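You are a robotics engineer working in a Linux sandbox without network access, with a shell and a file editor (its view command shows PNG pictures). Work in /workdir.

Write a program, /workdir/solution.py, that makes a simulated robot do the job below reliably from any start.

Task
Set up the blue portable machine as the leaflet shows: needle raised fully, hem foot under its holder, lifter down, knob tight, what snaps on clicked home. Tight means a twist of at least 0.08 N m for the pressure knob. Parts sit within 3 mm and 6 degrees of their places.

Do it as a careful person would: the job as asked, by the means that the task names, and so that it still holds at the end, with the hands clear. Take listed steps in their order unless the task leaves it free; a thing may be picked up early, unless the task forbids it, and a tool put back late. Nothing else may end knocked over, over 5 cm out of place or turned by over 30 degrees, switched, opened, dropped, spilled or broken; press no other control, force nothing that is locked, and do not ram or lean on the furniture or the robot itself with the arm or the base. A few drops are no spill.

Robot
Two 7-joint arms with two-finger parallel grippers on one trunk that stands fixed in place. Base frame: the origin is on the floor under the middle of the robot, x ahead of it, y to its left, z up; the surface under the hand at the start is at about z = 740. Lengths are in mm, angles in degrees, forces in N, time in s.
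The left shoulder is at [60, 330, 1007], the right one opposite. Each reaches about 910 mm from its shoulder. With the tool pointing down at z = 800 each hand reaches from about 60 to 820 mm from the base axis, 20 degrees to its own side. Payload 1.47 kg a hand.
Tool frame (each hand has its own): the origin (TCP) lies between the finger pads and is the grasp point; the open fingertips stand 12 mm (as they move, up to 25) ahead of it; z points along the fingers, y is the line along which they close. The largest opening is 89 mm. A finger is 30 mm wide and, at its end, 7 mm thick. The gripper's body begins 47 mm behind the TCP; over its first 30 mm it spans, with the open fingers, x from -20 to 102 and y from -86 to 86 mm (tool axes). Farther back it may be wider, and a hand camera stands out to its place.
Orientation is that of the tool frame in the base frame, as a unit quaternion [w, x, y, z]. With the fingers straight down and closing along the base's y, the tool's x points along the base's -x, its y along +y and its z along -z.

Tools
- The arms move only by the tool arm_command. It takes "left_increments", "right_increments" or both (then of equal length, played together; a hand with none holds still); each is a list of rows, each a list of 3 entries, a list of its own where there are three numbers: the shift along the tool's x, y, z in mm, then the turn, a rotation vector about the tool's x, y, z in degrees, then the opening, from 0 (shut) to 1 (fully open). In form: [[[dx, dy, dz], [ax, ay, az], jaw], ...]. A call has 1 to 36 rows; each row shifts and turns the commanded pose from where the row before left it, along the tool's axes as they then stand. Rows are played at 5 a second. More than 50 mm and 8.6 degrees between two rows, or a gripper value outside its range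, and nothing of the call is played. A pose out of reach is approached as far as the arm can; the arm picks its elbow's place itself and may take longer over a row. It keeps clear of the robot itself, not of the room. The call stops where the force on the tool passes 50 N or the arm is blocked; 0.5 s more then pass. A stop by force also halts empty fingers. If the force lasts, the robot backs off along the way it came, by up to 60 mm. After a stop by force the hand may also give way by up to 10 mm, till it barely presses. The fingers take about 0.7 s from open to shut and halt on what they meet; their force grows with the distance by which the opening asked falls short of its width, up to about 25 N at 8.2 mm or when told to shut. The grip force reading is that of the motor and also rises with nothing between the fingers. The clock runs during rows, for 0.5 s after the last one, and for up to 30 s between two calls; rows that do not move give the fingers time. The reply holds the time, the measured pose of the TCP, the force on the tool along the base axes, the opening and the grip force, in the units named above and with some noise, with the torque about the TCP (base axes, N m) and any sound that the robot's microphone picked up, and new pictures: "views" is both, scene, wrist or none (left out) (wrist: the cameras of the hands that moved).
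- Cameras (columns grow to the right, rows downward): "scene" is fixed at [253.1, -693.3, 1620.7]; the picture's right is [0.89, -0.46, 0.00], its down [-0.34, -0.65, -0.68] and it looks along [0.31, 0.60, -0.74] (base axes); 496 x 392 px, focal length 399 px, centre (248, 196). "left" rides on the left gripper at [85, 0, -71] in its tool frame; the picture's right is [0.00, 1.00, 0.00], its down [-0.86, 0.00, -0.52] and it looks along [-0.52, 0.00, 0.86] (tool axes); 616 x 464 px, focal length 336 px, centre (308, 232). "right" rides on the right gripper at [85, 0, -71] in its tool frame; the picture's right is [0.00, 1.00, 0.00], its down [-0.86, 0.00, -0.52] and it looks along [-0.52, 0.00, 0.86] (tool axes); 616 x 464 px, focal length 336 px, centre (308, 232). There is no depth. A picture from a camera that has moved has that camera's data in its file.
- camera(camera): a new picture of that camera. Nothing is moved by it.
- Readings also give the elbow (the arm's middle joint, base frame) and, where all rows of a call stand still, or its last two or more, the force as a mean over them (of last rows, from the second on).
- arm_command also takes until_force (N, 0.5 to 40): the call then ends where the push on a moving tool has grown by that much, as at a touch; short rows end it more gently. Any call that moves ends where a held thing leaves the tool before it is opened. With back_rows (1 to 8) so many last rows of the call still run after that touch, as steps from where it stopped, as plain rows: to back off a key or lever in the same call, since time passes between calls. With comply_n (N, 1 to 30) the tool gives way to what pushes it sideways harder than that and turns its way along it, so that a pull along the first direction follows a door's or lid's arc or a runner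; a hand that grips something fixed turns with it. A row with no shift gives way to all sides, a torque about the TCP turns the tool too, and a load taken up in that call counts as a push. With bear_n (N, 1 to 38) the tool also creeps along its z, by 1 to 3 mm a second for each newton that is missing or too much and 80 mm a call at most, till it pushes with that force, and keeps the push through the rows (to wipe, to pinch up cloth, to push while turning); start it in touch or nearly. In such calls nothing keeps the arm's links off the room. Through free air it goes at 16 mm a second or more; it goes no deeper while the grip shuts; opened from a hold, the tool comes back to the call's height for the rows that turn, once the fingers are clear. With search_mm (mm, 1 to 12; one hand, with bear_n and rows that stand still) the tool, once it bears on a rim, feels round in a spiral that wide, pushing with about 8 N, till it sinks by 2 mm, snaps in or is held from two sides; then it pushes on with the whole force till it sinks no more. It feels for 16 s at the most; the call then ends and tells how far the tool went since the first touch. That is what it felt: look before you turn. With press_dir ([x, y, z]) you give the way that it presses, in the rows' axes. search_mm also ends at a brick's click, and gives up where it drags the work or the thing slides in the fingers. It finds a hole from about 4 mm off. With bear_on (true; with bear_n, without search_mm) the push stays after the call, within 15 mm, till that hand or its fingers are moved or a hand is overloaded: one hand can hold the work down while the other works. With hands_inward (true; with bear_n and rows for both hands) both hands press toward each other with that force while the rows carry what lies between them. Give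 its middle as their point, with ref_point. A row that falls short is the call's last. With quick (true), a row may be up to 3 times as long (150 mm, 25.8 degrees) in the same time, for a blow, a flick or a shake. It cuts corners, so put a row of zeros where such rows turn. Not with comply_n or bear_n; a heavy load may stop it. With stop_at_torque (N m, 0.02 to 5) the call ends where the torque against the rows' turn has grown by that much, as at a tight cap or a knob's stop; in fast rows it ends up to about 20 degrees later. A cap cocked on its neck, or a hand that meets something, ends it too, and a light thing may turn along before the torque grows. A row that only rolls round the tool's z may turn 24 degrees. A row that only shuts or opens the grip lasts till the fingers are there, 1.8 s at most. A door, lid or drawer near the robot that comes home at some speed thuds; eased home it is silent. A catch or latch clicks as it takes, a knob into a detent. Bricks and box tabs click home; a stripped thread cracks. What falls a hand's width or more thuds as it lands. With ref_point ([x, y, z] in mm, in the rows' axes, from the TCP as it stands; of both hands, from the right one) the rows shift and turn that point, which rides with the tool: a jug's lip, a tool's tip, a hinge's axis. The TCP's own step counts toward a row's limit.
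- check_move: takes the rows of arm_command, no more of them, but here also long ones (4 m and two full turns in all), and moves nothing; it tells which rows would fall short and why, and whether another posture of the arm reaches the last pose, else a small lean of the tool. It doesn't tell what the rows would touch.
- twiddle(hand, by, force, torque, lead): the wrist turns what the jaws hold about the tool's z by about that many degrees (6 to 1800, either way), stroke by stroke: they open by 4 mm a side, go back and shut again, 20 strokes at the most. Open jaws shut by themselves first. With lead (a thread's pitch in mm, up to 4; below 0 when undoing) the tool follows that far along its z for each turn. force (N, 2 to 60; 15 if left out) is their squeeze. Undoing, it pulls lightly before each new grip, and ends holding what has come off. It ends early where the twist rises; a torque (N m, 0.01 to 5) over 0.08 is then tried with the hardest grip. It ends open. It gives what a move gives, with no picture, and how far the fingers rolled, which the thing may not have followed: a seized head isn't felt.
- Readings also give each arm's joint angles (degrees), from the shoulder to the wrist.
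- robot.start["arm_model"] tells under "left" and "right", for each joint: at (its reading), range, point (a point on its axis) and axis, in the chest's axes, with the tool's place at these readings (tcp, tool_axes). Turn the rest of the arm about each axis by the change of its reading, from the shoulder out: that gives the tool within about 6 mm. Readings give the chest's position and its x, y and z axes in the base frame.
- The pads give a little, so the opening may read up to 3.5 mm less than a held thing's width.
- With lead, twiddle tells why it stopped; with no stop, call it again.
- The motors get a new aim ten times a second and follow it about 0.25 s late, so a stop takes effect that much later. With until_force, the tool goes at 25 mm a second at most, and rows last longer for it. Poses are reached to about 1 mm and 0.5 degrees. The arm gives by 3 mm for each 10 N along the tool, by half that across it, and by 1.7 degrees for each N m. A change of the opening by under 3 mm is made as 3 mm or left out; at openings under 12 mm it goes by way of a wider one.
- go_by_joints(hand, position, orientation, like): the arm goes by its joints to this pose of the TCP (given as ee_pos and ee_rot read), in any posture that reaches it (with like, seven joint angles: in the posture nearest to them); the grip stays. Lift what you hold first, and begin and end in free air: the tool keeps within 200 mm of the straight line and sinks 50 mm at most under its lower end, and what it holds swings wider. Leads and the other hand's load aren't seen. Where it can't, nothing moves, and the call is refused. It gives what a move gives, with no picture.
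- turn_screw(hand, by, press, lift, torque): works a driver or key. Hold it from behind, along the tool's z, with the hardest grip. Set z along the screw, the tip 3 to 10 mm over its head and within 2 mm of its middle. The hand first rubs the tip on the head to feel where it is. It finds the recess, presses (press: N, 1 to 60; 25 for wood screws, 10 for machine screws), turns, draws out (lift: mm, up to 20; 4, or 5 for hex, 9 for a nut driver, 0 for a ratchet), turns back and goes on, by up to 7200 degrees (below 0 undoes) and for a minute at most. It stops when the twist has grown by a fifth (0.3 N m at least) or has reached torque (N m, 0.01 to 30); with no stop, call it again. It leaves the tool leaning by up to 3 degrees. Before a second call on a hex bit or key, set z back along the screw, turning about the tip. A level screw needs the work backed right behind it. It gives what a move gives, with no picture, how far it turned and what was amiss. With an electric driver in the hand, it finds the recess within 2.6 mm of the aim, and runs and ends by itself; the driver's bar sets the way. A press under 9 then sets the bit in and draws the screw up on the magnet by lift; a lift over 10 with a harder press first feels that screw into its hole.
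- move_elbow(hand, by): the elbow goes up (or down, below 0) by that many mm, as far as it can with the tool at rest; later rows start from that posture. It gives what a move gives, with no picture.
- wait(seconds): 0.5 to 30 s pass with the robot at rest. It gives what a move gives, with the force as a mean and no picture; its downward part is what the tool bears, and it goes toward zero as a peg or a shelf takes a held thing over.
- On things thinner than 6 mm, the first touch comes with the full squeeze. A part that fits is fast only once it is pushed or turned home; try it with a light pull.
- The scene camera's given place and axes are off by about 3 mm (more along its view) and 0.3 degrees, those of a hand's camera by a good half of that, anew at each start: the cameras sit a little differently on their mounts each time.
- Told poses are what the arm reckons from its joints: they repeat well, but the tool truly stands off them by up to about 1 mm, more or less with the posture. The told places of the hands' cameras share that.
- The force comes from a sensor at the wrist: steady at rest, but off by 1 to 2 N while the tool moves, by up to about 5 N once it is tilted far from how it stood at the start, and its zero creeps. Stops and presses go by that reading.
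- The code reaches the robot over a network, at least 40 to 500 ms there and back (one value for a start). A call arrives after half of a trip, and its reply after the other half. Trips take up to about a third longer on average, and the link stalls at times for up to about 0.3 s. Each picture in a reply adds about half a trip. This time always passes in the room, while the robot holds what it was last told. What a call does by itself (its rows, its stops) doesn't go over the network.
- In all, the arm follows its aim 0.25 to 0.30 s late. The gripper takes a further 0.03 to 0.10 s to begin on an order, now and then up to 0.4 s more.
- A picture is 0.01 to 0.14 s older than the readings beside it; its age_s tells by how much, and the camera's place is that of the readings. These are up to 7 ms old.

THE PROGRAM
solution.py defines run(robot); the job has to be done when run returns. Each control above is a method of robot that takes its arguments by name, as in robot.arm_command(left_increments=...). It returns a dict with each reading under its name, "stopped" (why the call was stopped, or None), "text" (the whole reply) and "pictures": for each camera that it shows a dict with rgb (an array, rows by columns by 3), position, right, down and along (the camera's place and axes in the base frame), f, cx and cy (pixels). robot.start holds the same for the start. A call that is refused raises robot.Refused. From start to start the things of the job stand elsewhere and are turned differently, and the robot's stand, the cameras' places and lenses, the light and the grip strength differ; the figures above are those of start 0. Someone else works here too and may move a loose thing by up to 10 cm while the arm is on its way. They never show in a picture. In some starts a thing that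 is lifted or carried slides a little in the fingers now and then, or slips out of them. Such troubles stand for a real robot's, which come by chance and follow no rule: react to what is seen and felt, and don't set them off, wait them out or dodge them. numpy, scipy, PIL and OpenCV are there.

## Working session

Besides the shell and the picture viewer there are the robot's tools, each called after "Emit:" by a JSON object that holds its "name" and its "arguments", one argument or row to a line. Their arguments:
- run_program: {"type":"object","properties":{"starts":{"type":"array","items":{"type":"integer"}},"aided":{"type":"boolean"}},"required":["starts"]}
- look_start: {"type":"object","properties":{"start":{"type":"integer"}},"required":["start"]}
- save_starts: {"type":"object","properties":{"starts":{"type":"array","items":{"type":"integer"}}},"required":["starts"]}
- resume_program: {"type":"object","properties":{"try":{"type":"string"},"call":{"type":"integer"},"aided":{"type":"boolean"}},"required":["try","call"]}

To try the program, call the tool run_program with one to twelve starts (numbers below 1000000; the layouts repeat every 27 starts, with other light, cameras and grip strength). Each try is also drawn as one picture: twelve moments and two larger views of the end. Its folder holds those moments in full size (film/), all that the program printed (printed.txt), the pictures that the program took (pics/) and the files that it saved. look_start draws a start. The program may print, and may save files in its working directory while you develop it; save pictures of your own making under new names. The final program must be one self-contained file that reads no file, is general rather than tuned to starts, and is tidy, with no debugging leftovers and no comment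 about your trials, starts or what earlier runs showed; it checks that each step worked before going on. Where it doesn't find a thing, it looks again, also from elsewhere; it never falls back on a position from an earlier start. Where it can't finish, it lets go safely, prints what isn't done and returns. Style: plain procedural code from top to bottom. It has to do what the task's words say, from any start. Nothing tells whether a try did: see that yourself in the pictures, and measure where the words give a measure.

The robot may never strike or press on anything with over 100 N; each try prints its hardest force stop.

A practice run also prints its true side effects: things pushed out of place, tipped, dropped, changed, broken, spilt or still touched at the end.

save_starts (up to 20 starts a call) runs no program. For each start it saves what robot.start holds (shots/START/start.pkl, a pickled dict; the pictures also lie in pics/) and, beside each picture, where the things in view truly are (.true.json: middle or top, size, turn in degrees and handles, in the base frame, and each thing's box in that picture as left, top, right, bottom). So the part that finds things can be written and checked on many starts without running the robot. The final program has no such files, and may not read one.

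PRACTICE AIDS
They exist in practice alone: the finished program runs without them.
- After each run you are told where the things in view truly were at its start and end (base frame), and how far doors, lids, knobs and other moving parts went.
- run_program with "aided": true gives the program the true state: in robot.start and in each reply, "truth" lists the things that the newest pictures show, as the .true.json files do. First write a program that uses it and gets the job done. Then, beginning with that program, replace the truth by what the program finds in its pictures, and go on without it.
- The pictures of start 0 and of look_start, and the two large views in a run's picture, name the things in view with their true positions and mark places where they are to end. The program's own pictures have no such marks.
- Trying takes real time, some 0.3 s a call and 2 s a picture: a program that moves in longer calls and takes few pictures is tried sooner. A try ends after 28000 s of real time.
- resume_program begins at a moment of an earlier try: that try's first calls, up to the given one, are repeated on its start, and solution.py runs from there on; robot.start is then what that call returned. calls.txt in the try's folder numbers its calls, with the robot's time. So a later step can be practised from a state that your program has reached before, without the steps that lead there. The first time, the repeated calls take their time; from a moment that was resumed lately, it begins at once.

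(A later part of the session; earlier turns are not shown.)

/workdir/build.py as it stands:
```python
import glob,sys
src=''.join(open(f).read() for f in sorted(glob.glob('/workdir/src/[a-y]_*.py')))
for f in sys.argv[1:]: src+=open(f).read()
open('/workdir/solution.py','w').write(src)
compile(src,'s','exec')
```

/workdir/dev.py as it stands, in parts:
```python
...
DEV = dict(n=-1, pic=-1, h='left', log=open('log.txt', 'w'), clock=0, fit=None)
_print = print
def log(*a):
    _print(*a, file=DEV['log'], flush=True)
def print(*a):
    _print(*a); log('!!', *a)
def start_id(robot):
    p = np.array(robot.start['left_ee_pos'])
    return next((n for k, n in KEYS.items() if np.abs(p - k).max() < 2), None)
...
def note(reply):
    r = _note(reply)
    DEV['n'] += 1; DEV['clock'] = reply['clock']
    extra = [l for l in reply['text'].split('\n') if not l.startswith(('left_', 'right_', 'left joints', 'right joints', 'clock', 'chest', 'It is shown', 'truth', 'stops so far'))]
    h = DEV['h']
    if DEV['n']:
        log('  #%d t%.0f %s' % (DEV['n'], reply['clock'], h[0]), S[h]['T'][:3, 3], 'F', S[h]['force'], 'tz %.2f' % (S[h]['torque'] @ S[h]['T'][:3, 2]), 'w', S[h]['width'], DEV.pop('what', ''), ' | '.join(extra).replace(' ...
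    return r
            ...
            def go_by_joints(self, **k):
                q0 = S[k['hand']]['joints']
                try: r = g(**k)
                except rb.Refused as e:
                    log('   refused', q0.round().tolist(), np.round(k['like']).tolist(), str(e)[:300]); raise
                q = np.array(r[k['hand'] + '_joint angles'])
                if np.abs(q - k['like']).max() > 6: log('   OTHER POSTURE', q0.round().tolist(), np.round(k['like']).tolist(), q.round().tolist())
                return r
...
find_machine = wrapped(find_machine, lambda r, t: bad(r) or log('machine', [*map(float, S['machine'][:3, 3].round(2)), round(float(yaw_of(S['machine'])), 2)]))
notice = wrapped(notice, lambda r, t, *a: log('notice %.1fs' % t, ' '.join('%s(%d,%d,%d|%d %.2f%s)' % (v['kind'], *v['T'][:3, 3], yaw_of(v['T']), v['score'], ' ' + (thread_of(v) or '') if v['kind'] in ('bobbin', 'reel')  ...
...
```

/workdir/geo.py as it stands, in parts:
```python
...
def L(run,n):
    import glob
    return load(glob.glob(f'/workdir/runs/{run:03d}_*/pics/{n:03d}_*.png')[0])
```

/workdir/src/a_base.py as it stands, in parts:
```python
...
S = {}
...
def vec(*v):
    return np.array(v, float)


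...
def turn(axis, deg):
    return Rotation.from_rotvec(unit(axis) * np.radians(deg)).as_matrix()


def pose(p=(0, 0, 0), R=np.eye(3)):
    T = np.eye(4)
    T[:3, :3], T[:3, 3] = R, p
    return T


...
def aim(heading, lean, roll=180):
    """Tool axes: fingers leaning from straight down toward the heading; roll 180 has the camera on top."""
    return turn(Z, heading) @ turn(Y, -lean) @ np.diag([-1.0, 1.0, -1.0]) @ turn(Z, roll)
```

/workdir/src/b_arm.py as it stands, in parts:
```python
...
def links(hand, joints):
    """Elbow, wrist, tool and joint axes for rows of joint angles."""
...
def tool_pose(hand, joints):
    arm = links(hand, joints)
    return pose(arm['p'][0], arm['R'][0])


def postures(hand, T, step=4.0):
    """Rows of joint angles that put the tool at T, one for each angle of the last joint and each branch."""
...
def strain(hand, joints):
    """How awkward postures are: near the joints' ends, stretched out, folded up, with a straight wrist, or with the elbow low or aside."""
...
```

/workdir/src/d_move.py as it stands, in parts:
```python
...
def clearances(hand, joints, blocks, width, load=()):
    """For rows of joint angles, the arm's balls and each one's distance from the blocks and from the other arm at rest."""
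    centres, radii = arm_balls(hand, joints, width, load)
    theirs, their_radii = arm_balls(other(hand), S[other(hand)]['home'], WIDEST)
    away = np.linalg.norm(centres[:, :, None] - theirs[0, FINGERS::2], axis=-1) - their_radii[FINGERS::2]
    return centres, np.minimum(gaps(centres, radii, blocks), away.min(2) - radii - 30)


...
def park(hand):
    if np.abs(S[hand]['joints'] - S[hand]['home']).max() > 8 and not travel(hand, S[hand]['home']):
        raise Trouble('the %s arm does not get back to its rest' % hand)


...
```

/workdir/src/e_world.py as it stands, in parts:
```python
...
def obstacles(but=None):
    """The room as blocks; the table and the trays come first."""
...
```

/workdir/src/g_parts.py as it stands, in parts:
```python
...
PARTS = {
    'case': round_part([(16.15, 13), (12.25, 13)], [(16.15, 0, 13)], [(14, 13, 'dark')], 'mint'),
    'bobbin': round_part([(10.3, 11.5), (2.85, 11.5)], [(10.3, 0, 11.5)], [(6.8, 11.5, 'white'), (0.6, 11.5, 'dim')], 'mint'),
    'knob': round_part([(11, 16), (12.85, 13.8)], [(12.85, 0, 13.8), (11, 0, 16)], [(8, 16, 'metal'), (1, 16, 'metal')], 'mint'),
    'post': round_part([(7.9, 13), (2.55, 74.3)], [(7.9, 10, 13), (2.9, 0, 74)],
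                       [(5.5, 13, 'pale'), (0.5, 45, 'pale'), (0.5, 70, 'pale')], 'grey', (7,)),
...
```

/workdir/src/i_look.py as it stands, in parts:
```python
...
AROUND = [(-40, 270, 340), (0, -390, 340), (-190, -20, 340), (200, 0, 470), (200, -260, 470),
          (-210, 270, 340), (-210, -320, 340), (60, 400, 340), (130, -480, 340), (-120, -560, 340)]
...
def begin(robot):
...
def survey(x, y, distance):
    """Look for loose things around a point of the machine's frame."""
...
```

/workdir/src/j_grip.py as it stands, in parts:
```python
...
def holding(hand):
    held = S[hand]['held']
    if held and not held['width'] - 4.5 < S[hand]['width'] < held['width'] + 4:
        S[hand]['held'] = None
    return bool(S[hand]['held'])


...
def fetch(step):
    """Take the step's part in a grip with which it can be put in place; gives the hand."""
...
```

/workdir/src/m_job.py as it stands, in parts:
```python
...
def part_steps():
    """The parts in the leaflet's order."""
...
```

```bash
cd /workdir && grep -h -E "refused|OTHER" runs/019_*/log.txt | grep -v "^travel" | cut -c1-420 | head -40
```

```text
   OTHER POSTURE [6.0, -43.0, -2.0, 138.0, -4.0, 54.0, 6.0] [46.0, 8.0, -3.0, 89.0, -23.0, 61.0, 50.0] [39.0, 8.0, 4.0, 89.0, -24.0, 61.0, 51.0]
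   OTHER POSTURE [6.0, -43.0, -2.0, 138.0, -4.0, 54.0, 6.0] [46.0, 8.0, -3.0, 89.0, -23.0, 61.0, 50.0] [39.0, 8.0, 4.0, 89.0, -24.0, 61.0, 51.0]
   OTHER POSTURE [39.0, 8.0, 4.0, 89.0, -24.0, 61.0, 51.0] [4.0, -2.0, -1.0, 131.0, -4.0, 20.0, 6.0] [14.0, -2.0, -12.0, 131.0, -5.0, 20.0, 7.0]
   refused [10.0, 40.0, -28.0, 79.0, -120.0, -38.0, 116.0] [17.0, 7.0, 8.0, 108.0, -2.0, 24.0, 1.0] it found no way there; nothing moved
   refused [13.0, 39.0, -33.0, 73.0, -123.0, -44.0, 123.0] [17.0, 9.0, 8.0, 112.0, -3.0, 18.0, 2.0] it found no way there; nothing moved
   refused [13.0, 39.0, -33.0, 73.0, -123.0, -44.0, 123.0] [17.0, 7.0, 8.0, 108.0, -2.0, 24.0, 1.0] it found no way there; nothing moved
   refused [13.0, 39.0, -33.0, 73.0, -123.0, -44.0, 123.0] [21.0, 9.0, 5.0, 110.0, -23.0, 21.0, 30.0] it found no way there; nothing moved
   refused [14.0, 40.0, -37.0, 66.0, -125.0, -50.0, 129.0] [21.0, 9.0, 5.0, 110.0, -23.0, 21.0, 30.0] it found no way there; nothing moved
   refused [14.0, 40.0, -37.0, 66.0, -125.0, -50.0, 129.0] [21.0, 7.0, 6.0, 106.0, -19.0, 27.0, 26.0] it found no way there; nothing moved
   refused [10.0, 25.0, -37.0, 70.0, -106.0, -32.0, 109.0] [27.0, 9.0, -4.0, 110.0, 23.0, 21.0, -30.0] it found no way there; nothing moved
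   refused [10.0, 25.0, -37.0, 70.0, -106.0, -32.0, 109.0] [28.0, 7.0, -5.0, 106.0, 19.0, 27.0, -26.0] it found no way there; nothing moved
   refused [24.0, 5.0, -43.0, 86.0, -124.0, -28.0, 117.0] [27.0, 9.0, -4.0, 110.0, 23.0, 21.0, -30.0] it found no way there; nothing moved
   refused [24.0, 5.0, -43.0, 86.0, -124.0, -28.0, 117.0] [29.0, 11.0, 0.0, 106.0, -35.0, 28.0, 50.0] it found no way there; nothing moved
   refused [25.0, 10.0, -47.0, 73.0, -130.0, -36.0, 129.0] [29.0, 11.0, 0.0, 106.0, -35.0, 28.0, 50.0] it found no way there; nothing moved
   refused [20.0, 17.0, -51.0, 57.0, -128.0, -46.0, 137.0] [29.0, 11.0, 0.0, 106.0, -35.0, 28.0, 50.0] it found no way there; nothing moved
   OTHER POSTURE [20.0, 17.0, -51.0, 57.0, -128.0, -46.0, 137.0] [21.0, 4.0, -36.0, 128.0, -38.0, -31.0, 24.0] [28.0, 5.0, -43.0, 128.0, -38.0, -32.0, 25.0]
   refused [28.0, 5.0, -43.0, 128.0, -38.0, -32.0, 25.0] [20.0, 9.0, -1.0, 102.0, 31.0, 34.0, -45.0] it found no way there; nothing moved
   refused [26.0, 1.0, -42.0, 123.0, -50.0, -25.0, 35.0] [20.0, 9.0, -1.0, 102.0, 31.0, 34.0, -45.0] it found no way there; nothing moved
   refused [24.0, 0.0, -42.0, 112.0, -78.0, -22.0, 63.0] [20.0, 11.0, 1.0, 106.0, 35.0, 29.0, -50.0] it found no way there; nothing moved
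   refused [24.0, 0.0, -42.0, 112.0, -78.0, -22.0, 63.0] [24.0, 14.0, 9.0, 100.0, -44.0, 39.0, 66.0] it found no way there; nothing moved
   refused [24.0, 2.0, -43.0, 96.0, -111.0, -24.0, 101.0] [24.0, 14.0, 9.0, 100.0, -44.0, 39.0, 66.0] it found no way there; nothing moved
   refused [26.0, 6.0, -47.0, 82.0, -125.0, -30.0, 120.0] [24.0, 14.0, 9.0, 100.0, -44.0, 39.0, 66.0] it found no way there; nothing moved
   OTHER POSTURE [0.0, -43.0, 2.0, 138.0, 1.0, 54.0, 2.0] [46.0, 8.0, -3.0, 89.0, -23.0, 61.0, 50.0] [39.0, 8.0, 4.0, 89.0, -24.0, 62.0, 51.0]
   refused [-12.0, 6.0, -13.0, 134.0, -154.0, -17.0, 142.0] [18.0, -34.0, 3.0, 148.0, -10.0, 43.0, 26.0] it found no way there; nothing moved
   refused [-12.0, -2.0, -7.0, 135.0, -138.0, -14.0, 139.0] [18.0, -34.0, 3.0, 148.0, -10.0, 43.0, 26.0] it found no way there; nothing moved
   refused [-18.0, -4.0, 3.0, 128.0, -160.0, -20.0, 165.0] [18.0, -34.0, 3.0, 148.0, -10.0, 43.0, 26.0] it found no way there; nothing moved
   refused [-18.0, -4.0, 3.0, 128.0, -160.0, -20.0, 165.0] [16.0, -35.0, 1.0, 149.0, -0.0, 41.0, 2.0] it found no way there; nothing moved
   refused [-16.0, -2.0, -0.0, 127.0, -154.0, -17.0, 155.0] [16.0, -35.0, 1.0, 149.0, -0.0, 41.0, 2.0] it found no way there; nothing moved
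   refused [-19.0, -4.0, 4.0, 122.0, -163.0, -23.0, 166.0] [16.0, -35.0, 1.0, 149.0, -0.0, 41.0, 2.0] it found no way there; nothing moved
   refused [-19.0, -4.0, 4.0, 122.0, -163.0, -23.0, 166.0] [-10.0, -43.0, -27.0, 144.0, -2.0, 30.0, -46.0] it found no way there; nothing moved
   refused [-20.0, -12.0, 19.0, 135.0, -164.0, -20.0, 156.0] [23.0, -32.0, 1.0, 145.0, -20.0, 49.0, 50.0] it found no way there; nothing moved
   refused [-10.0, -41.0, 17.0, 133.0, -130.0, -20.0, 131.0] [23.0, -32.0, 1.0, 145.0, -20.0, 49.0, 50.0] it found no way there; nothing moved
   refused [-10.0, -41.0, 17.0, 133.0, -130.0, -20.0, 131.0] [14.0, -35.0, -0.0, 148.0, 10.0, 43.0, -22.0] it found no way there; nothing moved
   refused [-10.0, -41.0, 17.0, 133.0, -130.0, -20.0, 131.0] [14.0, -36.0, -0.0, 143.0, 9.0, 50.0, -21.0] it found no way there; nothing moved
   OTHER POSTURE [-10.0, -41.0, 17.0, 133.0, -130.0, -20.0, 131.0] [8.0, -40.0, 7.0, 145.0, -132.0, -3.0, 128.0] [10.0, -40.0, 4.0, 147.0, -126.0, -2.0, 122.0]
   refused [10.0, -40.0, 4.0, 147.0, -126.0, -2.0, 122.0] [14.0, -35.0, -0.0, 148.0, 10.0, 43.0, -22.0] it found no way there; nothing moved
   refused [10.0, -40.0, 4.0, 147.0, -126.0, -2.0, 122.0] [28.0, -27.0, -0.0, 140.0, -26.0, 56.0, 70.0] it found no way there; nothing moved
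   refused [-5.0, -42.0, 13.0, 141.0, -120.0, -14.0, 118.0] [28.0, -27.0, -0.0, 140.0, -26.0, 56.0, 70.0] it found no way there; nothing moved
   refused [-18.0, -43.0, 19.0, 133.0, -120.0, -25.0, 122.0] [28.0, -27.0, -0.0, 140.0, -26.0, 56.0, 70.0] it found no way there; nothing moved
   refused [14.0, -40.0, 1.0, 148.0, -120.0, -0.0, 113.0] [9.0, -32.0, 1.0, 145.0, 20.0, 48.0, -46.0] it found no way there; nothing moved
```

```bash
cd /workdir && cat > tmp/ref.py <<'EOF'
import sys,re,glob
sys.path.insert(0,'/workdir')
from dv import *
for f in sorted(glob.glob('runs/019_*/log.txt')):
    hand='right' if 'start13' in f else 'left'
    for l in open(f):
        m=re.match(r'   (refused|OTHER POSTURE) (\[.*?\]) (\[.*?\])',l)
        if not m: continue
        a,b=np.array(eval(m.group(2))),np.array(eval(m.group(3)))
        q=np.linspace(a,b,60);L=links(hand,q);p=L['p'];R=L['R']
        dev=np.linalg.norm(p-np.linspace(p[0],p[-1],60),axis=1).max()
        up=R[0].T@Z
        tilt=np.degrees(np.arccos(np.clip((R@up)[:,2],-1,1)))
        lean=np.degrees(np.arccos(-R[:,2,2]))
        print(f[9:12],m.group(1)[:5],'dev %3d sink %3d tilt max %3d end %3d lean %d..%d ends %d %d'%(dev,min(p[0,2],p[-1,2])-p[:,2].min(),tilt.max(),tilt[-1],lean.min(),lean.max(),lean[0],lean[-1]),p[0].round(),p[-1].round(),'dq',np.abs(a-b).max())
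EOF
python3 tmp/ref.py
```

```text
sta OTHER dev  50 sink   0 tilt max   2 end   0 lean 29..31 ends 31 31 [ 439.  314. 1132.] [ 551.  -34. 1139.] dq 51.0
sta OTHER dev  50 sink   0 tilt max   2 end   0 lean 29..31 ends 31 31 [ 439. -314. 1132.] [ 551.   34. 1139.] dq 51.0
sta OTHER dev  37 sink   0 tilt max   2 end   0 lean 28..31 ends 31 31 [ 555.   29. 1140.] [ 609. -302.  974.] dq 45.0
sta refus dev 143 sink   0 tilt max  25 end   0 lean 41..66 ends 41 41 [ 727. -305.  920.] [ 651.  -58. 1081.] dq 118.0
sta refus dev 147 sink   0 tilt max  27 end   1 lean 41..69 ends 42 41 [ 727. -299.  971.] [ 650.  -57. 1043.] dq 121.0
sta refus dev 157 sink   0 tilt max  29 end   1 lean 41..71 ends 42 41 [ 727. -299.  971.] [ 651.  -58. 1081.] dq 122.0
sta refus dev 133 sink   0 tilt max  25 end   0 lean 42..67 ends 42 42 [ 727. -299.  971.] [ 650.  -51. 1051.] dq 100.0
sta refus dev 147 sink   0 tilt max  29 end   0 lean 41..71 ends 41 42 [ 727. -302. 1006.] [ 650.  -51. 1051.] dq 102.0
sta refus dev 160 sink   0 tilt max  32 end   0 lean 41..74 ends 41 41 [ 727. -302. 1006.] [ 647.  -49. 1091.] dq 106.0
sta refus dev 142 sink   0 tilt max  32 end  32 lean 42..84 ends 73 42 [ 768. -374. 1226.] [ 657.  -68. 1051.] dq 139.0
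sta refus dev 146 sink   0 tilt max  32 end  32 lean 41..85 ends 73 41 [ 768. -374. 1226.] [ 653.  -61. 1091.] dq 135.0
sta refus dev 137 sink   0 tilt max  32 end  32 lean 42..83 ends 73 42 [ 678. -365. 1265.] [ 657.  -68. 1051.] dq 147.0
sta refus dev 110 sink   0 tilt max  32 end  32 lean 41..80 ends 73 41 [ 678. -365. 1265.] [ 647.  -37. 1047.] dq 89.0
sta refus dev 131 sink   0 tilt max  32 end  32 lean 41..83 ends 73 41 [ 678. -362. 1302.] [ 647.  -37. 1047.] dq 95.0
sta refus dev 157 sink   0 tilt max  32 end  32 lean 41..88 ends 74 41 [ 675. -376. 1347.] [ 647.  -37. 1047.] dq 93.0
sta OTHER dev  65 sink   0 tilt max   9 end   0 lean 74..82 ends 74 74 [ 675. -376. 1347.] [ 678. -367. 1124.] dq 113.0
sta refus dev  91 sink   2 tilt max  33 end  33 lean 41..74 ends 74 41 [ 679. -363. 1122.] [ 665.  -81. 1089.] dq 70.0
sta refus dev  93 sink   0 tilt max  32 end  32 lean 41..73 ends 73 41 [ 679. -368. 1158.] [ 665.  -81. 1089.] dq 81.0
sta refus dev 107 sink   0 tilt max  33 end  33 lean 41..74 ends 74 41 [ 678. -363. 1200.] [ 659.  -68. 1045.] dq 113.0
sta refus dev  65 sink   0 tilt max  32 end  32 lean 41..74 ends 74 41 [ 678. -363. 1200.] [ 650.  -32. 1049.] dq 61.0
sta refus dev 100 sink   0 tilt max  32 end  32 lean 41..77 ends 74 41 [ 676. -368. 1241.] [ 650.  -32. 1049.] dq 67.0
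sta refus dev 124 sink   0 tilt max  33 end  33 lean 41..83 ends 75 41 [ 677. -375. 1287.] [ 650.  -32. 1049.] dq 81.0
sta OTHER dev  49 sink   0 tilt max   2 end   0 lean 28..31 ends 30 31 [ 439.  315. 1132.] [ 551.  -34. 1139.] dq 51.0
sta refus dev 151 sink   0 tilt max  26 end   0 lean 24..52 ends 25 24 [448. 445. 833.] [ 433.  211. 1015.] dq 144.0
sta refus dev 124 sink   0 tilt max  18 end  14 lean 24..54 ends 37 24 [505. 388. 902.] [ 433.  211. 1015.] dq 128.0
sta refus dev 149 sink   0 tilt max  24 end  14 lean 24..61 ends 37 24 [506. 395. 939.] [ 433.  211. 1015.] dq 150.0
sta refus dev 148 sink   0 tilt max  25 end  13 lean 25..60 ends 37 25 [506. 395. 939.] [ 436.  216. 1017.] dq 163.0
sta refus dev 140 sink   0 tilt max  21 end  15 lean 25..59 ends 40 25 [527. 398. 939.] [ 436.  216. 1017.] dq 154.0
sta refus dev 157 sink   0 tilt max  24 end  15 lean 25..64 ends 40 25 [527. 405. 977.] [ 436.  216. 1017.] dq 164.0
sta refus dev 149 sink   0 tilt max  37 end  24 lean 40..69 ends 40 48 [527. 405. 977.] [ 413.  587. 1132.] dq 212.0
sta refus dev 150 sink   0 tilt max  28 end  12 lean 24..64 ends 36 24 [471. 302. 938.] [ 432.  216. 1018.] dq 144.0
sta refus dev 135 sink   0 tilt max  46 end  46 lean 24..81 ends 71 24 [ 451.  153. 1185.] [ 432.  216. 1018.] dq 110.0
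sta refus dev 143 sink   0 tilt max  46 end  46 lean 25..81 ends 71 25 [ 451.  153. 1185.] [ 435.  216. 1022.] dq 153.0
sta refus dev 154 sink   0 tilt max  47 end  47 lean 24..83 ends 71 24 [ 451.  153. 1185.] [ 431.  215. 1053.] dq 152.0
sta OTHER dev   3 sink   0 tilt max   1 end   1 lean 71..72 ends 71 72 [ 451.  153. 1185.] [ 453.  159. 1124.] dq 18.0
sta refus dev  95 sink   0 tilt max  46 end  46 lean 25..73 ends 71 25 [ 454.  163. 1117.] [ 435.  216. 1022.] dq 144.0
sta refus dev  99 sink   0 tilt max  46 end  46 lean 25..74 ends 71 25 [ 454.  163. 1117.] [ 435.  211. 1017.] dq 100.0
sta refus dev 119 sink   0 tilt max  46 end  46 lean 25..77 ends 71 25 [ 451.  157. 1158.] [ 435.  211. 1017.] dq 94.0
sta refus dev 146 sink   0 tilt max  46 end  46 lean 25..82 ends 71 25 [ 452.  159. 1198.] [ 435.  211. 1017.] dq 94.0
sta refus dev 104 sink   0 tilt max  48 end  47 lean 23..72 ends 71 24 [ 453.  157. 1120.] [ 437.  218. 1019.] dq 159.0
sta refus dev 136 sink   0 tilt max  47 end  47 lean 24..77 ends 72 24 [ 453.  160. 1162.] [ 437.  218. 1019.] dq 150.0
sta refus dev 145 sink   0 tilt max  48 end  48 lean 24..78 ends 72 24 [ 453.  160. 1162.] [ 437.  222. 1053.] dq 148.0
sta refus dev 133 sink   0 tilt max  41 end  41 lean 30..80 ends 72 30 [ 453.  160. 1162.] [ 439.  315. 1132.] dq 106.0
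sta refus dev 143 sink   0 tilt max  42 end  42 lean 30..81 ends 72 30 [ 453.  160. 1162.] [ 439.  316. 1164.] dq 105.0
sta refus dev 155 sink   0 tilt max  42 end  42 lean 30..83 ends 72 30 [ 453.  160. 1162.] [ 440.  315. 1213.] dq 105.0
sta refus dev  56 sink   0 tilt max  66 end   0 lean 20..45 ends 45 45 [281.  39. 998.] [442.  38. 814.] dq 256.0
sta refus dev  53 sink   0 tilt max  64 end   0 lean 18..45 ends 45 45 [ 281.   41. 1040.] [442.  38. 814.] dq 250.0
sta refus dev  51 sink   0 tilt max  63 end   0 lean 17..45 ends 45 45 [ 284.   39. 1080.] [442.  38. 814.] dq 245.0
sta refus dev  67 sink   0 tilt max  62 end   0 lean 16..45 ends 45 44 [ 284.   39. 1080.] [383. 128. 810.] dq 249.0
sta refus dev  64 sink   0 tilt max  60 end   0 lean 15..44 ends 44 44 [ 277.   37. 1118.] [383. 128. 810.] dq 245.0
sta refus dev 140 sink   0 tilt max  36 end  36 lean 31..67 ends 31 67 [ 439.  314. 1132.] [486.  88. 886.] dq 117.0
sta refus dev 136 sink   0 tilt max  36 end  36 lean 31..67 ends 31 67 [ 439.  314. 1132.] [ 513.   73. 1000.] dq 107.0
sta refus dev 148 sink   0 tilt max  37 end  37 lean 30..67 ends 30 67 [ 439.  316. 1164.] [ 513.   73. 1000.] dq 113.0
```

```bash
cd /workdir && cat > x7.py <<'EOF'
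import json
def run(robot):
    n = start_id(robot)
    steps = {s['name']: s for s in part_steps()}
    begin(robot)
    notice(find_machine(), PARTS, S['machine'][:3, 3], 450)
    hand = 'left'
    if n in (13, 15, 2, 4):
        survey(*AROUND[0])
        hand = fetch(steps['empty bobbin' if n != 4 else 'bobbin case'])
    park(hand)
    rng = np.random.default_rng(n)
    out = open('legs.json', 'w')
    blocks = obstacles()
    k = 0
    while k < 90:
        q0 = S[hand]['joints']
        T0 = tool_pose(hand, q0)
        p = vec(rng.uniform(330, 600), rng.uniform(60, 450), rng.uniform(1080, 1250))
        mode = rng.integers(3)
        lean0 = np.degrees(np.arccos(-T0[2, 2]))
        R = aim(rng.uniform(-70, 90), rng.uniform(10, 75)) if mode == 0 else turn(Z, rng.normal() * 40) @ T0[:3, :3]
        qs = postures(hand, pose(p, R))
        if not len(qs): continue
        c = strain(hand, qs) + rng.uniform(0, 80, len(qs)) + 0.1 * np.abs(qs - q0).sum(1)
        q1 = qs[np.argmin(c)]
        if c.min() > 250: continue
        js = np.linspace(q0, q1, 50)
        if clearances(hand, js, blocks, 88)[1].min() < 15: continue
        P = links(hand, js)['p']
        if np.linalg.norm(P - np.linspace(P[0], P[-1], 50), axis=1).max() > 230: continue
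        T = tool_pose(hand, q1)
        x, y, z, w = Rotation.from_matrix(T[:3, :3]).as_quat()
        t0 = DEV['clock']; k += 1
        try:
            r = note(robot.go_by_joints(hand=hand, position=T[:3, 3].tolist(), orientation=[w, x, y, z], like=q1.tolist()))
            res = dict(ok=True, q=S[hand]['joints'].tolist(), t=DEV['clock'] - t0, stopped=r['stopped'])
        except robot.Refused as e:
            res = dict(ok=False, why=str(e))
        _print(json.dumps(dict(res, q0=q0.tolist(), q1=q1.tolist(), hand=hand, held=bool(holding(hand)))), file=out, flush=True)
    _print('\n' * 2000)
EOF
python3 build.py dev.py x7.py
```

```text
(no output)
```

Emit:
{"name": "run_program", "arguments": {
  "starts": [13,15,4,7]
}}

```text
start 13: the program ran to its end; ended at 280 s after 121 calls; force stops 0; side effects: portable bobbin is still touched; picture: runs/020_start13/film.png
truly, at the start (base frame, mm): bobbin case middle [666.0, 360.0, 750.0], turned -93.0 degrees; wound bobbin middle [653.0, 290.0, 750.0], turned -93.0 degrees; bed extension middle [472.0, 3.0, 765.0], turned -73.0 degrees; rolled hem foot middle [591.0, 365.0, 758.0], turned -93.0 degrees; spool felt middle [542.0, -288.0, 754.0], turned -77.0 degrees; cotton reel middle [664.0, -260.0, 765.0], turned -77.0 degrees; spool felt middle [557.0, -352.0, 754.0], turned -77.0 degrees; cotton reel middle [678.0, -323.0, 765.0], turned -77.0 degrees; hook cover middle [544.0, 273.0, 756.0], turned 84.0 degrees; unwound bobbin middle [593.0, 294.0, 750.0], turned -93.0 degrees; pressure knob middle [704.0, 271.0, 752.0], turned -93.0 degrees; spool post middle [722.0, -246.0, 784.0], turned -77.0 degrees; spool cap middle [602.0, -274.0, 751.0], turned -77.0 degrees; spool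 post middle [733.0, -295.0, 784.0], turned -77.0 degrees; spool cap middle [617.0, -338.0, 751.0], turned -77.0 degrees; balance wheel middle [698.0, -190.0, 926.0], turned to -0.0 degrees (shut 0.0, open 200.0)
truly, at the end (base frame, mm): bobbin case middle [666.0, 360.0, 750.0], turned -93.0 degrees; wound bobbin middle [395.0, 247.0, 1169.0], turned 39.0 degrees; bed extension middle [472.0, 3.0, 765.0], turned -73.0 degrees; rolled hem foot middle [591.0, 365.0, 758.0], turned -93.0 degrees; spool felt middle [542.0, -288.0, 754.0], turned -77.0 degrees; cotton reel middle [664.0, -260.0, 765.0], turned -77.0 degrees; spool felt middle [557.0, -352.0, 754.0], turned -77.0 degrees; cotton reel middle [678.0, -323.0, 765.0], turned -77.0 degrees; unwound bobbin middle [593.0, 294.0, 750.0], turned -93.0 degrees; pressure knob middle [704.0, 271.0, 752.0], turned -93.0 degrees; spool post middle [722.0, -246.0, 784.0], turned -77.0 degrees; spool cap middle [602.0, -274.0, 751.0], turned -77.0 degrees; spool post middle [733.0, -295.0, 784.0], turned -77.0 degrees; spool cap middle [617.0, -338.0, 751.0], turned -77.0 degrees; balance wheel middle [698.0, -190.0, 926.0], turned to -0.0 degrees (shut 0.0, open 200.0); spool parts tray middle [640.0, -312.0, 748.0], turned -77.0 degrees
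truly, parts that move: balance wheel turns from 0 (shut) to 200 (open) degrees: -0 at the start, -0 to -0 on the way, -0 at the end; foot lifter turns from 0 (shut) to 50 (open) degrees: 0.1 at the start, 0.1 to 0.1 on the way, 0.1 at the end

start 15: the program crashed; ended at 57 s after 35 calls; force stops 0; side effects: portable spare is still touched; picture: runs/020_start15/film.png
truly, at the start (base frame, mm): bobbin case middle [512.0, 460.0, 750.0], turned -79.0 degrees; wound bobbin middle [515.0, 389.0, 750.0], turned -79.0 degrees; bed extension middle [443.0, 189.0, 765.0], turned 142.0 degrees; rolled hem foot middle [438.0, 447.0, 758.0], turned -79.0 degrees; spool felt middle [477.0, -171.0, 754.0], turned -82.0 degrees; cotton reel middle [601.0, -155.0, 765.0], turned -82.0 degrees; spool felt middle [485.0, -236.0, 754.0], turned -82.0 degrees; cotton reel middle [609.0, -219.0, 765.0], turned -82.0 degrees; hook cover middle [637.0, 476.0, 757.0], turned -161.0 degrees; unwound bobbin middle [456.0, 378.0, 750.0], turned -79.0 degrees; pressure knob middle [570.0, 382.0, 752.0], turned -79.0 degrees; spool post middle [660.0, -147.0, 784.0], turned -82.0 degrees; spool cap middle [538.0, -163.0, 751.0], turned -82.0 degrees; spool post middle [667.0, -196.0, 784.0], turned -82.0 degrees; spool cap middle [547.0, -228.0, 751.0], turned -82.0 degrees; balance wheel middle [648.0, -89.0, 926.0], turned to -0.0 degrees (shut 0.0, open 200.0)
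truly, at the end (base frame, mm): bobbin case middle [512.0, 460.0, 750.0], turned -79.0 degrees; wound bobbin middle [515.0, 389.0, 750.0], turned -79.0 degrees; bed extension middle [443.0, 189.0, 765.0], turned 142.0 degrees; rolled hem foot middle [438.0, 447.0, 758.0], turned -79.0 degrees; spool felt middle [477.0, -171.0, 754.0], turned -82.0 degrees; cotton reel middle [601.0, -155.0, 765.0], turned -82.0 degrees; spool felt middle [485.0, -236.0, 754.0], turned -82.0 degrees; cotton reel middle [609.0, -219.0, 765.0], turned -82.0 degrees; hook cover middle [637.0, 476.0, 757.0], turned -161.0 degrees; unwound bobbin middle [702.0, 445.0, 987.0], turned -104.0 degrees; pressure knob middle [570.0, 382.0, 752.0], turned -79.0 degrees; spool post middle [660.0, -147.0, 784.0], turned -82.0 degrees; spool cap middle [538.0, -163.0, 751.0], turned -82.0 degrees; spool post middle [667.0, -196.0, 784.0], turned -82.0 degrees; spool cap middle [547.0, -228.0, 751.0], turned -82.0 degrees; machine leaflet middle [876.0, 536.0, 873.0], turned -89.0 degrees
truly, parts that move: balance wheel turns from 0 (shut) to 200 (open) degrees: -0 at the start, -0 to -0 on the way, -0 at the end; foot lifter turns from 0 (shut) to 50 (open) degrees: 0.1 at the start, 0.1 to 0.1 on the way, 0.1 at the end
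Traceback (most recent call last):
  File "solution.py", line 1761, in run
    park(hand)
    ~~~~^^^^^^
  File "solution.py", line 562, in park
    raise Trouble('the %s arm does not get back to its rest' % hand)
<run_path>.Trouble: the left arm does not get back to its rest

start 4: the program crashed; ended at 51 s after 37 calls; force stops 0; side effects: portable case is still touched; picture: runs/020_start4/film.png
truly, at the start (base frame, mm): bobbin case middle [595.0, 290.0, 750.0], turned -90.0 degrees; wound bobbin middle [585.0, 220.0, 750.0], turned -90.0 degrees; bed extension middle [432.0, 64.0, 765.0], turned 171.0 degrees; rolled hem foot middle [519.0, 291.0, 758.0], turned -90.0 degrees; spool felt middle [510.0, -363.0, 754.0], turned -99.0 degrees; cotton reel middle [634.0, -383.0, 765.0], turned -99.0 degrees; spool felt middle [500.0, -427.0, 754.0], turned -99.0 degrees; cotton reel middle [624.0, -447.0, 765.0], turned -99.0 degrees; hook cover middle [317.0, 171.0, 746.0], turned 162.0 degrees; unwound bobbin middle [525.0, 220.0, 750.0], turned -90.0 degrees; pressure knob middle [637.0, 203.0, 752.0], turned -90.0 degrees; spool post middle [693.0, -392.0, 784.0], turned -99.0 degrees; spool cap middle [572.0, -373.0, 751.0], turned -99.0 degrees; spool post middle [685.0, -442.0, 784.0], turned -99.0 degrees; spool cap middle [561.0, -437.0, 751.0], turned -99.0 degrees; foot lifter middle [611.0, -27.0, 890.0], turned to 0.1 degrees (shut 0.0, open 50.0)
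truly, at the end (base frame, mm): bobbin case middle [596.0, 291.0, 876.0], turned -90.0 degrees; wound bobbin middle [585.0, 220.0, 750.0], turned -90.0 degrees; bed extension middle [432.0, 64.0, 765.0], turned 171.0 degrees; rolled hem foot middle [519.0, 291.0, 758.0], turned -90.0 degrees; spool felt middle [510.0, -363.0, 754.0], turned -99.0 degrees; cotton reel middle [634.0, -383.0, 765.0], turned -99.0 degrees; spool felt middle [500.0, -427.0, 754.0], turned -99.0 degrees; cotton reel middle [624.0, -447.0, 765.0], turned -99.0 degrees; hook cover middle [317.0, 171.0, 746.0], turned 162.0 degrees; unwound bobbin middle [525.0, 220.0, 750.0], turned -90.0 degrees; pressure knob middle [637.0, 203.0, 752.0], turned -90.0 degrees; spool post middle [693.0, -392.0, 784.0], turned -99.0 degrees; spool cap middle [572.0, -373.0, 751.0], turned -99.0 degrees; spool post middle [685.0, -442.0, 784.0], turned -99.0 degrees; spool cap middle [561.0, -437.0, 751.0], turned -99.0 degrees; hook parts tray middle [605.0, 255.0, 748.0], turned -90.0 degrees
truly, parts that move: foot lifter turns from 0 (shut) to 50 (open) degrees: 0.1 at the start, 0.1 to 0.1 on the way, 0.1 at the end; balance wheel turns from 0 (shut) to 200 (open) degrees: -0 at the start, -0 to -0 on the way, -0 at the end
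Traceback (most recent call last):
  File "solution.py", line 1761, in run
    park(hand)
    ~~~~^^^^^^
  File "solution.py", line 562, in park
    raise Trouble('the %s arm does not get back to its rest' % hand)
<run_path>.Trouble: the left arm does not get back to its rest

start 7: the program ran to its end; ended at 180 s after 102 calls; force stops 0; side effects: none; picture: runs/020_start7/film.png
truly, at the start (base frame, mm): bobbin case middle [533.0, 311.0, 750.0], turned -109.0 degrees; wound bobbin middle [501.0, 248.0, 750.0], turned -109.0 degrees; bed extension middle [390.0, -143.0, 765.0], turned -151.0 degrees; rolled hem foot middle [462.0, 336.0, 758.0], turned -109.0 degrees; spool felt middle [555.0, -400.0, 754.0], turned -70.0 degrees; cotton reel middle [673.0, -358.0, 765.0], turned -70.0 degrees; spool felt middle [577.0, -462.0, 754.0], turned -70.0 degrees; cotton reel middle [694.0, -419.0, 765.0], turned -70.0 degrees; hook cover middle [437.0, 117.0, 746.0], turned -99.0 degrees; unwound bobbin middle [444.0, 267.0, 750.0], turned -109.0 degrees; pressure knob middle [545.0, 215.0, 752.0], turned -109.0 degrees; spool post middle [729.0, -338.0, 784.0], turned -70.0 degrees; spool cap middle [613.0, -379.0, 751.0], turned -70.0 degrees; spool post middle [746.0, -385.0, 784.0], turned -70.0 degrees; spool cap middle [635.0, -441.0, 751.0], turned -70.0 degrees; foot lifter middle [611.0, -27.0, 890.0], turned to 0.1 degrees (shut 0.0, open 50.0)
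truly, at the end (base frame, mm): bobbin case middle [533.0, 311.0, 750.0], turned -109.0 degrees; wound bobbin middle [501.0, 248.0, 750.0], turned -109.0 degrees; bed extension middle [390.0, -143.0, 765.0], turned -151.0 degrees; rolled hem foot middle [462.0, 336.0, 758.0], turned -109.0 degrees; spool felt middle [555.0, -400.0, 754.0], turned -70.0 degrees; cotton reel middle [673.0, -358.0, 765.0], turned -70.0 degrees; hook cover middle [437.0, 117.0, 746.0], turned -99.0 degrees; unwound bobbin middle [444.0, 267.0, 750.0], turned -109.0 degrees; pressure knob middle [545.0, 215.0, 752.0], turned -109.0 degrees; spool cap middle [613.0, -379.0, 751.0], turned -70.0 degrees; spool post middle [746.0, -385.0, 784.0], turned -70.0 degrees; foot lifter middle [611.0, -27.0, 890.0], turned to 0.1 degrees (shut 0.0, open 50.0); portable machine middle [626.0, -46.0, 866.0], turned -90.0 degrees; balance wheel middle [648.0, -239.0, 926.0], turned to -0.0 degrees (shut 0.0, open 200.0)
truly, parts that move: foot lifter turns from 0 (shut) to 50 (open) degrees: 0.1 at the start, 0.1 to 0.1 on the way, 0.1 at the end; balance wheel turns from 0 (shut) to 200 (open) degrees: -0 at the start, -0 to -0 on the way, -0 at the end
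```

```bash
cd /workdir && cat > tmp/legs.py <<'EOF'
import sys,re,glob
sys.path.insert(0,'/workdir')
from dv import *
for f in sorted(glob.glob('runs/020_*/legs.json')):
    rows=[]
    for l in open(f):
        d=json.loads(l);hand=d['hand']
        a,b=np.array(d['q0']),np.array(d['q1'])
        q=np.linspace(a,b,60);L=links(hand,q);p=L['p'];R=L['R']
        dev=np.linalg.norm(p-np.linspace(p[0],p[-1],60),axis=1).max()
        up=R[0].T@Z
        tilt=np.degrees(np.arccos(np.clip((R@up)[:,2],-1,1)))
        lean=np.degrees(np.arccos(-R[:,2,2]))
        rows.append((tilt.max(),'%s %s dev %3d sink %3d tilt %3d end %3d lean %d..%d ends %d %d dq %3d %s'%('H' if d['held'] else '-','ok ' if d['ok'] else 'REF',dev,min(p[0,2],p[-1,2])-p[:,2].min(),tilt.max(),tilt[-1],lean.min(),lean.max(),lean[0],lean[-1],np.abs(a-b).max(),'t %.1f off %d'%(d['t'],np.abs(np.array(d['q'])-b).max()) if d['ok'] else d['why'][:20]),d))
    print(f,len(rows),sum(r[2]['ok'] for r in rows))
    for t,s,d in sorted(rows,key=lambda r:r[0]):
        if (d['held'] and 9<t) or not d['ok'] or (d['ok'] and np.abs(np.array(d['q'])-d['q1']).max()>15): print(s)
EOF
python3 tmp/legs.py
```

```text
runs/020_start13/legs.json 90 85
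H REF dev  38 sink   0 tilt   6 end   0 lean 25..30 ends 30 30 dq  57 it found no way ther
H REF dev  51 sink  10 tilt   7 end   0 lean 42..42 ends 42 42 dq  61 it found no way ther
H ok  dev  29 sink   0 tilt   9 end   0 lean 30..32 ends 30 30 dq  60 t 2.3 off 2
H ok  dev  61 sink   0 tilt  10 end   0 lean 22..30 ends 30 30 dq  55 t 2.5 off 2
H ok  dev  66 sink   0 tilt  10 end   0 lean 35..42 ends 42 42 dq 130 t 3.9 off 1
H ok  dev  14 sink   0 tilt  10 end  10 lean 12..22 ends 12 22 dq  28 t 2.5 off 1
H ok  dev  36 sink   8 tilt  10 end   0 lean 20..30 ends 30 30 dq  61 t 2.4 off 4
H ok  dev  14 sink   0 tilt  10 end   4 lean 5..16 ends 16 11 dq  95 t 3.1 off 3
H ok  dev  20 sink   0 tilt  12 end  12 lean 30..42 ends 30 42 dq  34 t 1.9 off 1
H ok  dev  10 sink   0 tilt  12 end  12 lean 30..42 ends 42 30 dq  27 t 1.7 off 0
H ok  dev  16 sink   0 tilt  13 end  13 lean 16..29 ends 29 16 dq  63 t 2.4 off 1
H ok  dev  35 sink   2 tilt  13 end   0 lean 9..22 ends 22 22 dq  62 t 3.3 off 3
H ok  dev  51 sink   0 tilt  13 end  13 lean 28..45 ends 31 45 dq  81 t 3.1 off 0
H ok  dev  41 sink  26 tilt  14 end   0 lean 36..49 ends 49 49 dq  84 t 3.0 off 0
H ok  dev  54 sink  36 tilt  15 end   0 lean 30..37 ends 30 30 dq 114 t 3.5 off 0
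H ok  dev  29 sink   0 tilt  17 end   5 lean 31..48 ends 48 43 dq  72 t 2.7 off 0
H ok  dev  46 sink   0 tilt  21 end   4 lean 33..54 ends 54 49 dq 119 t 3.5 off 1
H ok  dev  40 sink   0 tilt  22 end   6 lean 1..27 ends 21 27 dq 187 t 5.1 off 0
H ok  dev  46 sink   5 tilt  23 end   0 lean 21..42 ends 42 42 dq 123 t 3.6 off 0
H ok  dev  34 sink   0 tilt  23 end  23 lean 29..53 ends 53 29 dq  45 t 2.4 off 0
H REF dev 136 sink   0 tilt  24 end   0 lean 9..31 ends 31 31 dq 155 it found no way ther
H ok  dev  69 sink  18 tilt  26 end  19 lean 8..52 ends 33 52 dq 163 t 4.8 off 0
H ok  dev  15 sink   0 tilt  29 end  29 lean 16..45 ends 45 16 dq  56 t 2.3 off 0
H ok  dev  35 sink   0 tilt  35 end   3 lean 4..34 ends 30 34 dq 196 t 5.0 off 3
H ok  dev  44 sink   0 tilt  38 end  38 lean 15..54 ends 16 54 dq 108 t 3.7 off 2
H ok  dev 100 sink  33 tilt  38 end   0 lean 10..49 ends 49 49 dq 164 t 4.7 off 1
H REF dev 204 sink 131 tilt  39 end  39 lean 8..71 ends 31 71 dq 145 it found no way ther
H REF dev  50 sink  35 tilt  55 end  55 lean 15..71 ends 16 71 dq  84 it found no way ther
runs/020_start7/legs.json 90 68
- REF dev  55 sink   0 tilt   1 end   0 lean 25..25 ends 25 25 dq  65 it found no way ther
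- REF dev  14 sink   0 tilt   1 end   0 lean 44..45 ends 44 44 dq  51 it found no way ther
- REF dev  13 sink   0 tilt   1 end   0 lean 43..43 ends 43 43 dq  30 it found no way ther
- REF dev   6 sink   0 tilt   2 end   0 lean 42..44 ends 44 44 dq  48 it found no way ther
- REF dev  39 sink   0 tilt   3 end   0 lean 9..12 ends 12 12 dq 103 it found no way ther
- REF dev  35 sink   0 tilt   4 end   0 lean 28..31 ends 31 31 dq  47 it found no way ther
- REF dev  53 sink   0 tilt   6 end   0 lean 16..18 ends 17 17 dq  79 it found no way ther
- REF dev  39 sink   0 tilt   7 end   0 lean 18..26 ends 18 18 dq  64 it found no way ther
- REF dev  33 sink   0 tilt   7 end   7 lean 14..26 ends 18 26 dq  96 it found no way ther
- REF dev  14 sink   3 tilt   8 end   0 lean 30..35 ends 30 30 dq  85 it found no way ther
- REF dev  28 sink   0 tilt   9 end   0 lean 44..53 ends 44 44 dq  93 it found no way ther
- REF dev  40 sink   0 tilt  13 end  13 lean 17..30 ends 17 30 dq  48 it found no way ther
- REF dev  39 sink   0 tilt  13 end   0 lean 11..25 ends 25 25 dq 131 it found no way ther
- REF dev   9 sink   0 tilt  13 end   0 lean 9..22 ends 22 22 dq 136 it found no way ther
- REF dev  47 sink   0 tilt  14 end   0 lean 13..22 ends 22 22 dq 116 it found no way ther
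- REF dev  50 sink   0 tilt  14 end   0 lean 30..44 ends 44 44 dq  59 it found no way ther
- REF dev  25 sink   0 tilt  15 end  15 lean 44..59 ends 44 59 dq  50 it found no way ther
- REF dev  49 sink   0 tilt  16 end   0 lean 27..44 ends 44 44 dq  95 it found no way ther
- REF dev  32 sink   0 tilt  27 end  27 lean 17..44 ends 17 44 dq  33 it found no way ther
- REF dev  44 sink   0 tilt  30 end  20 lean 4..31 ends 31 10 dq 124 it found no way ther
- REF dev  77 sink   0 tilt  48 end  48 lean 25..74 ends 25 74 dq  51 it found no way ther
- REF dev  49 sink   0 tilt  52 end  52 lean 22..74 ends 22 74 dq 110 it found no way ther
```

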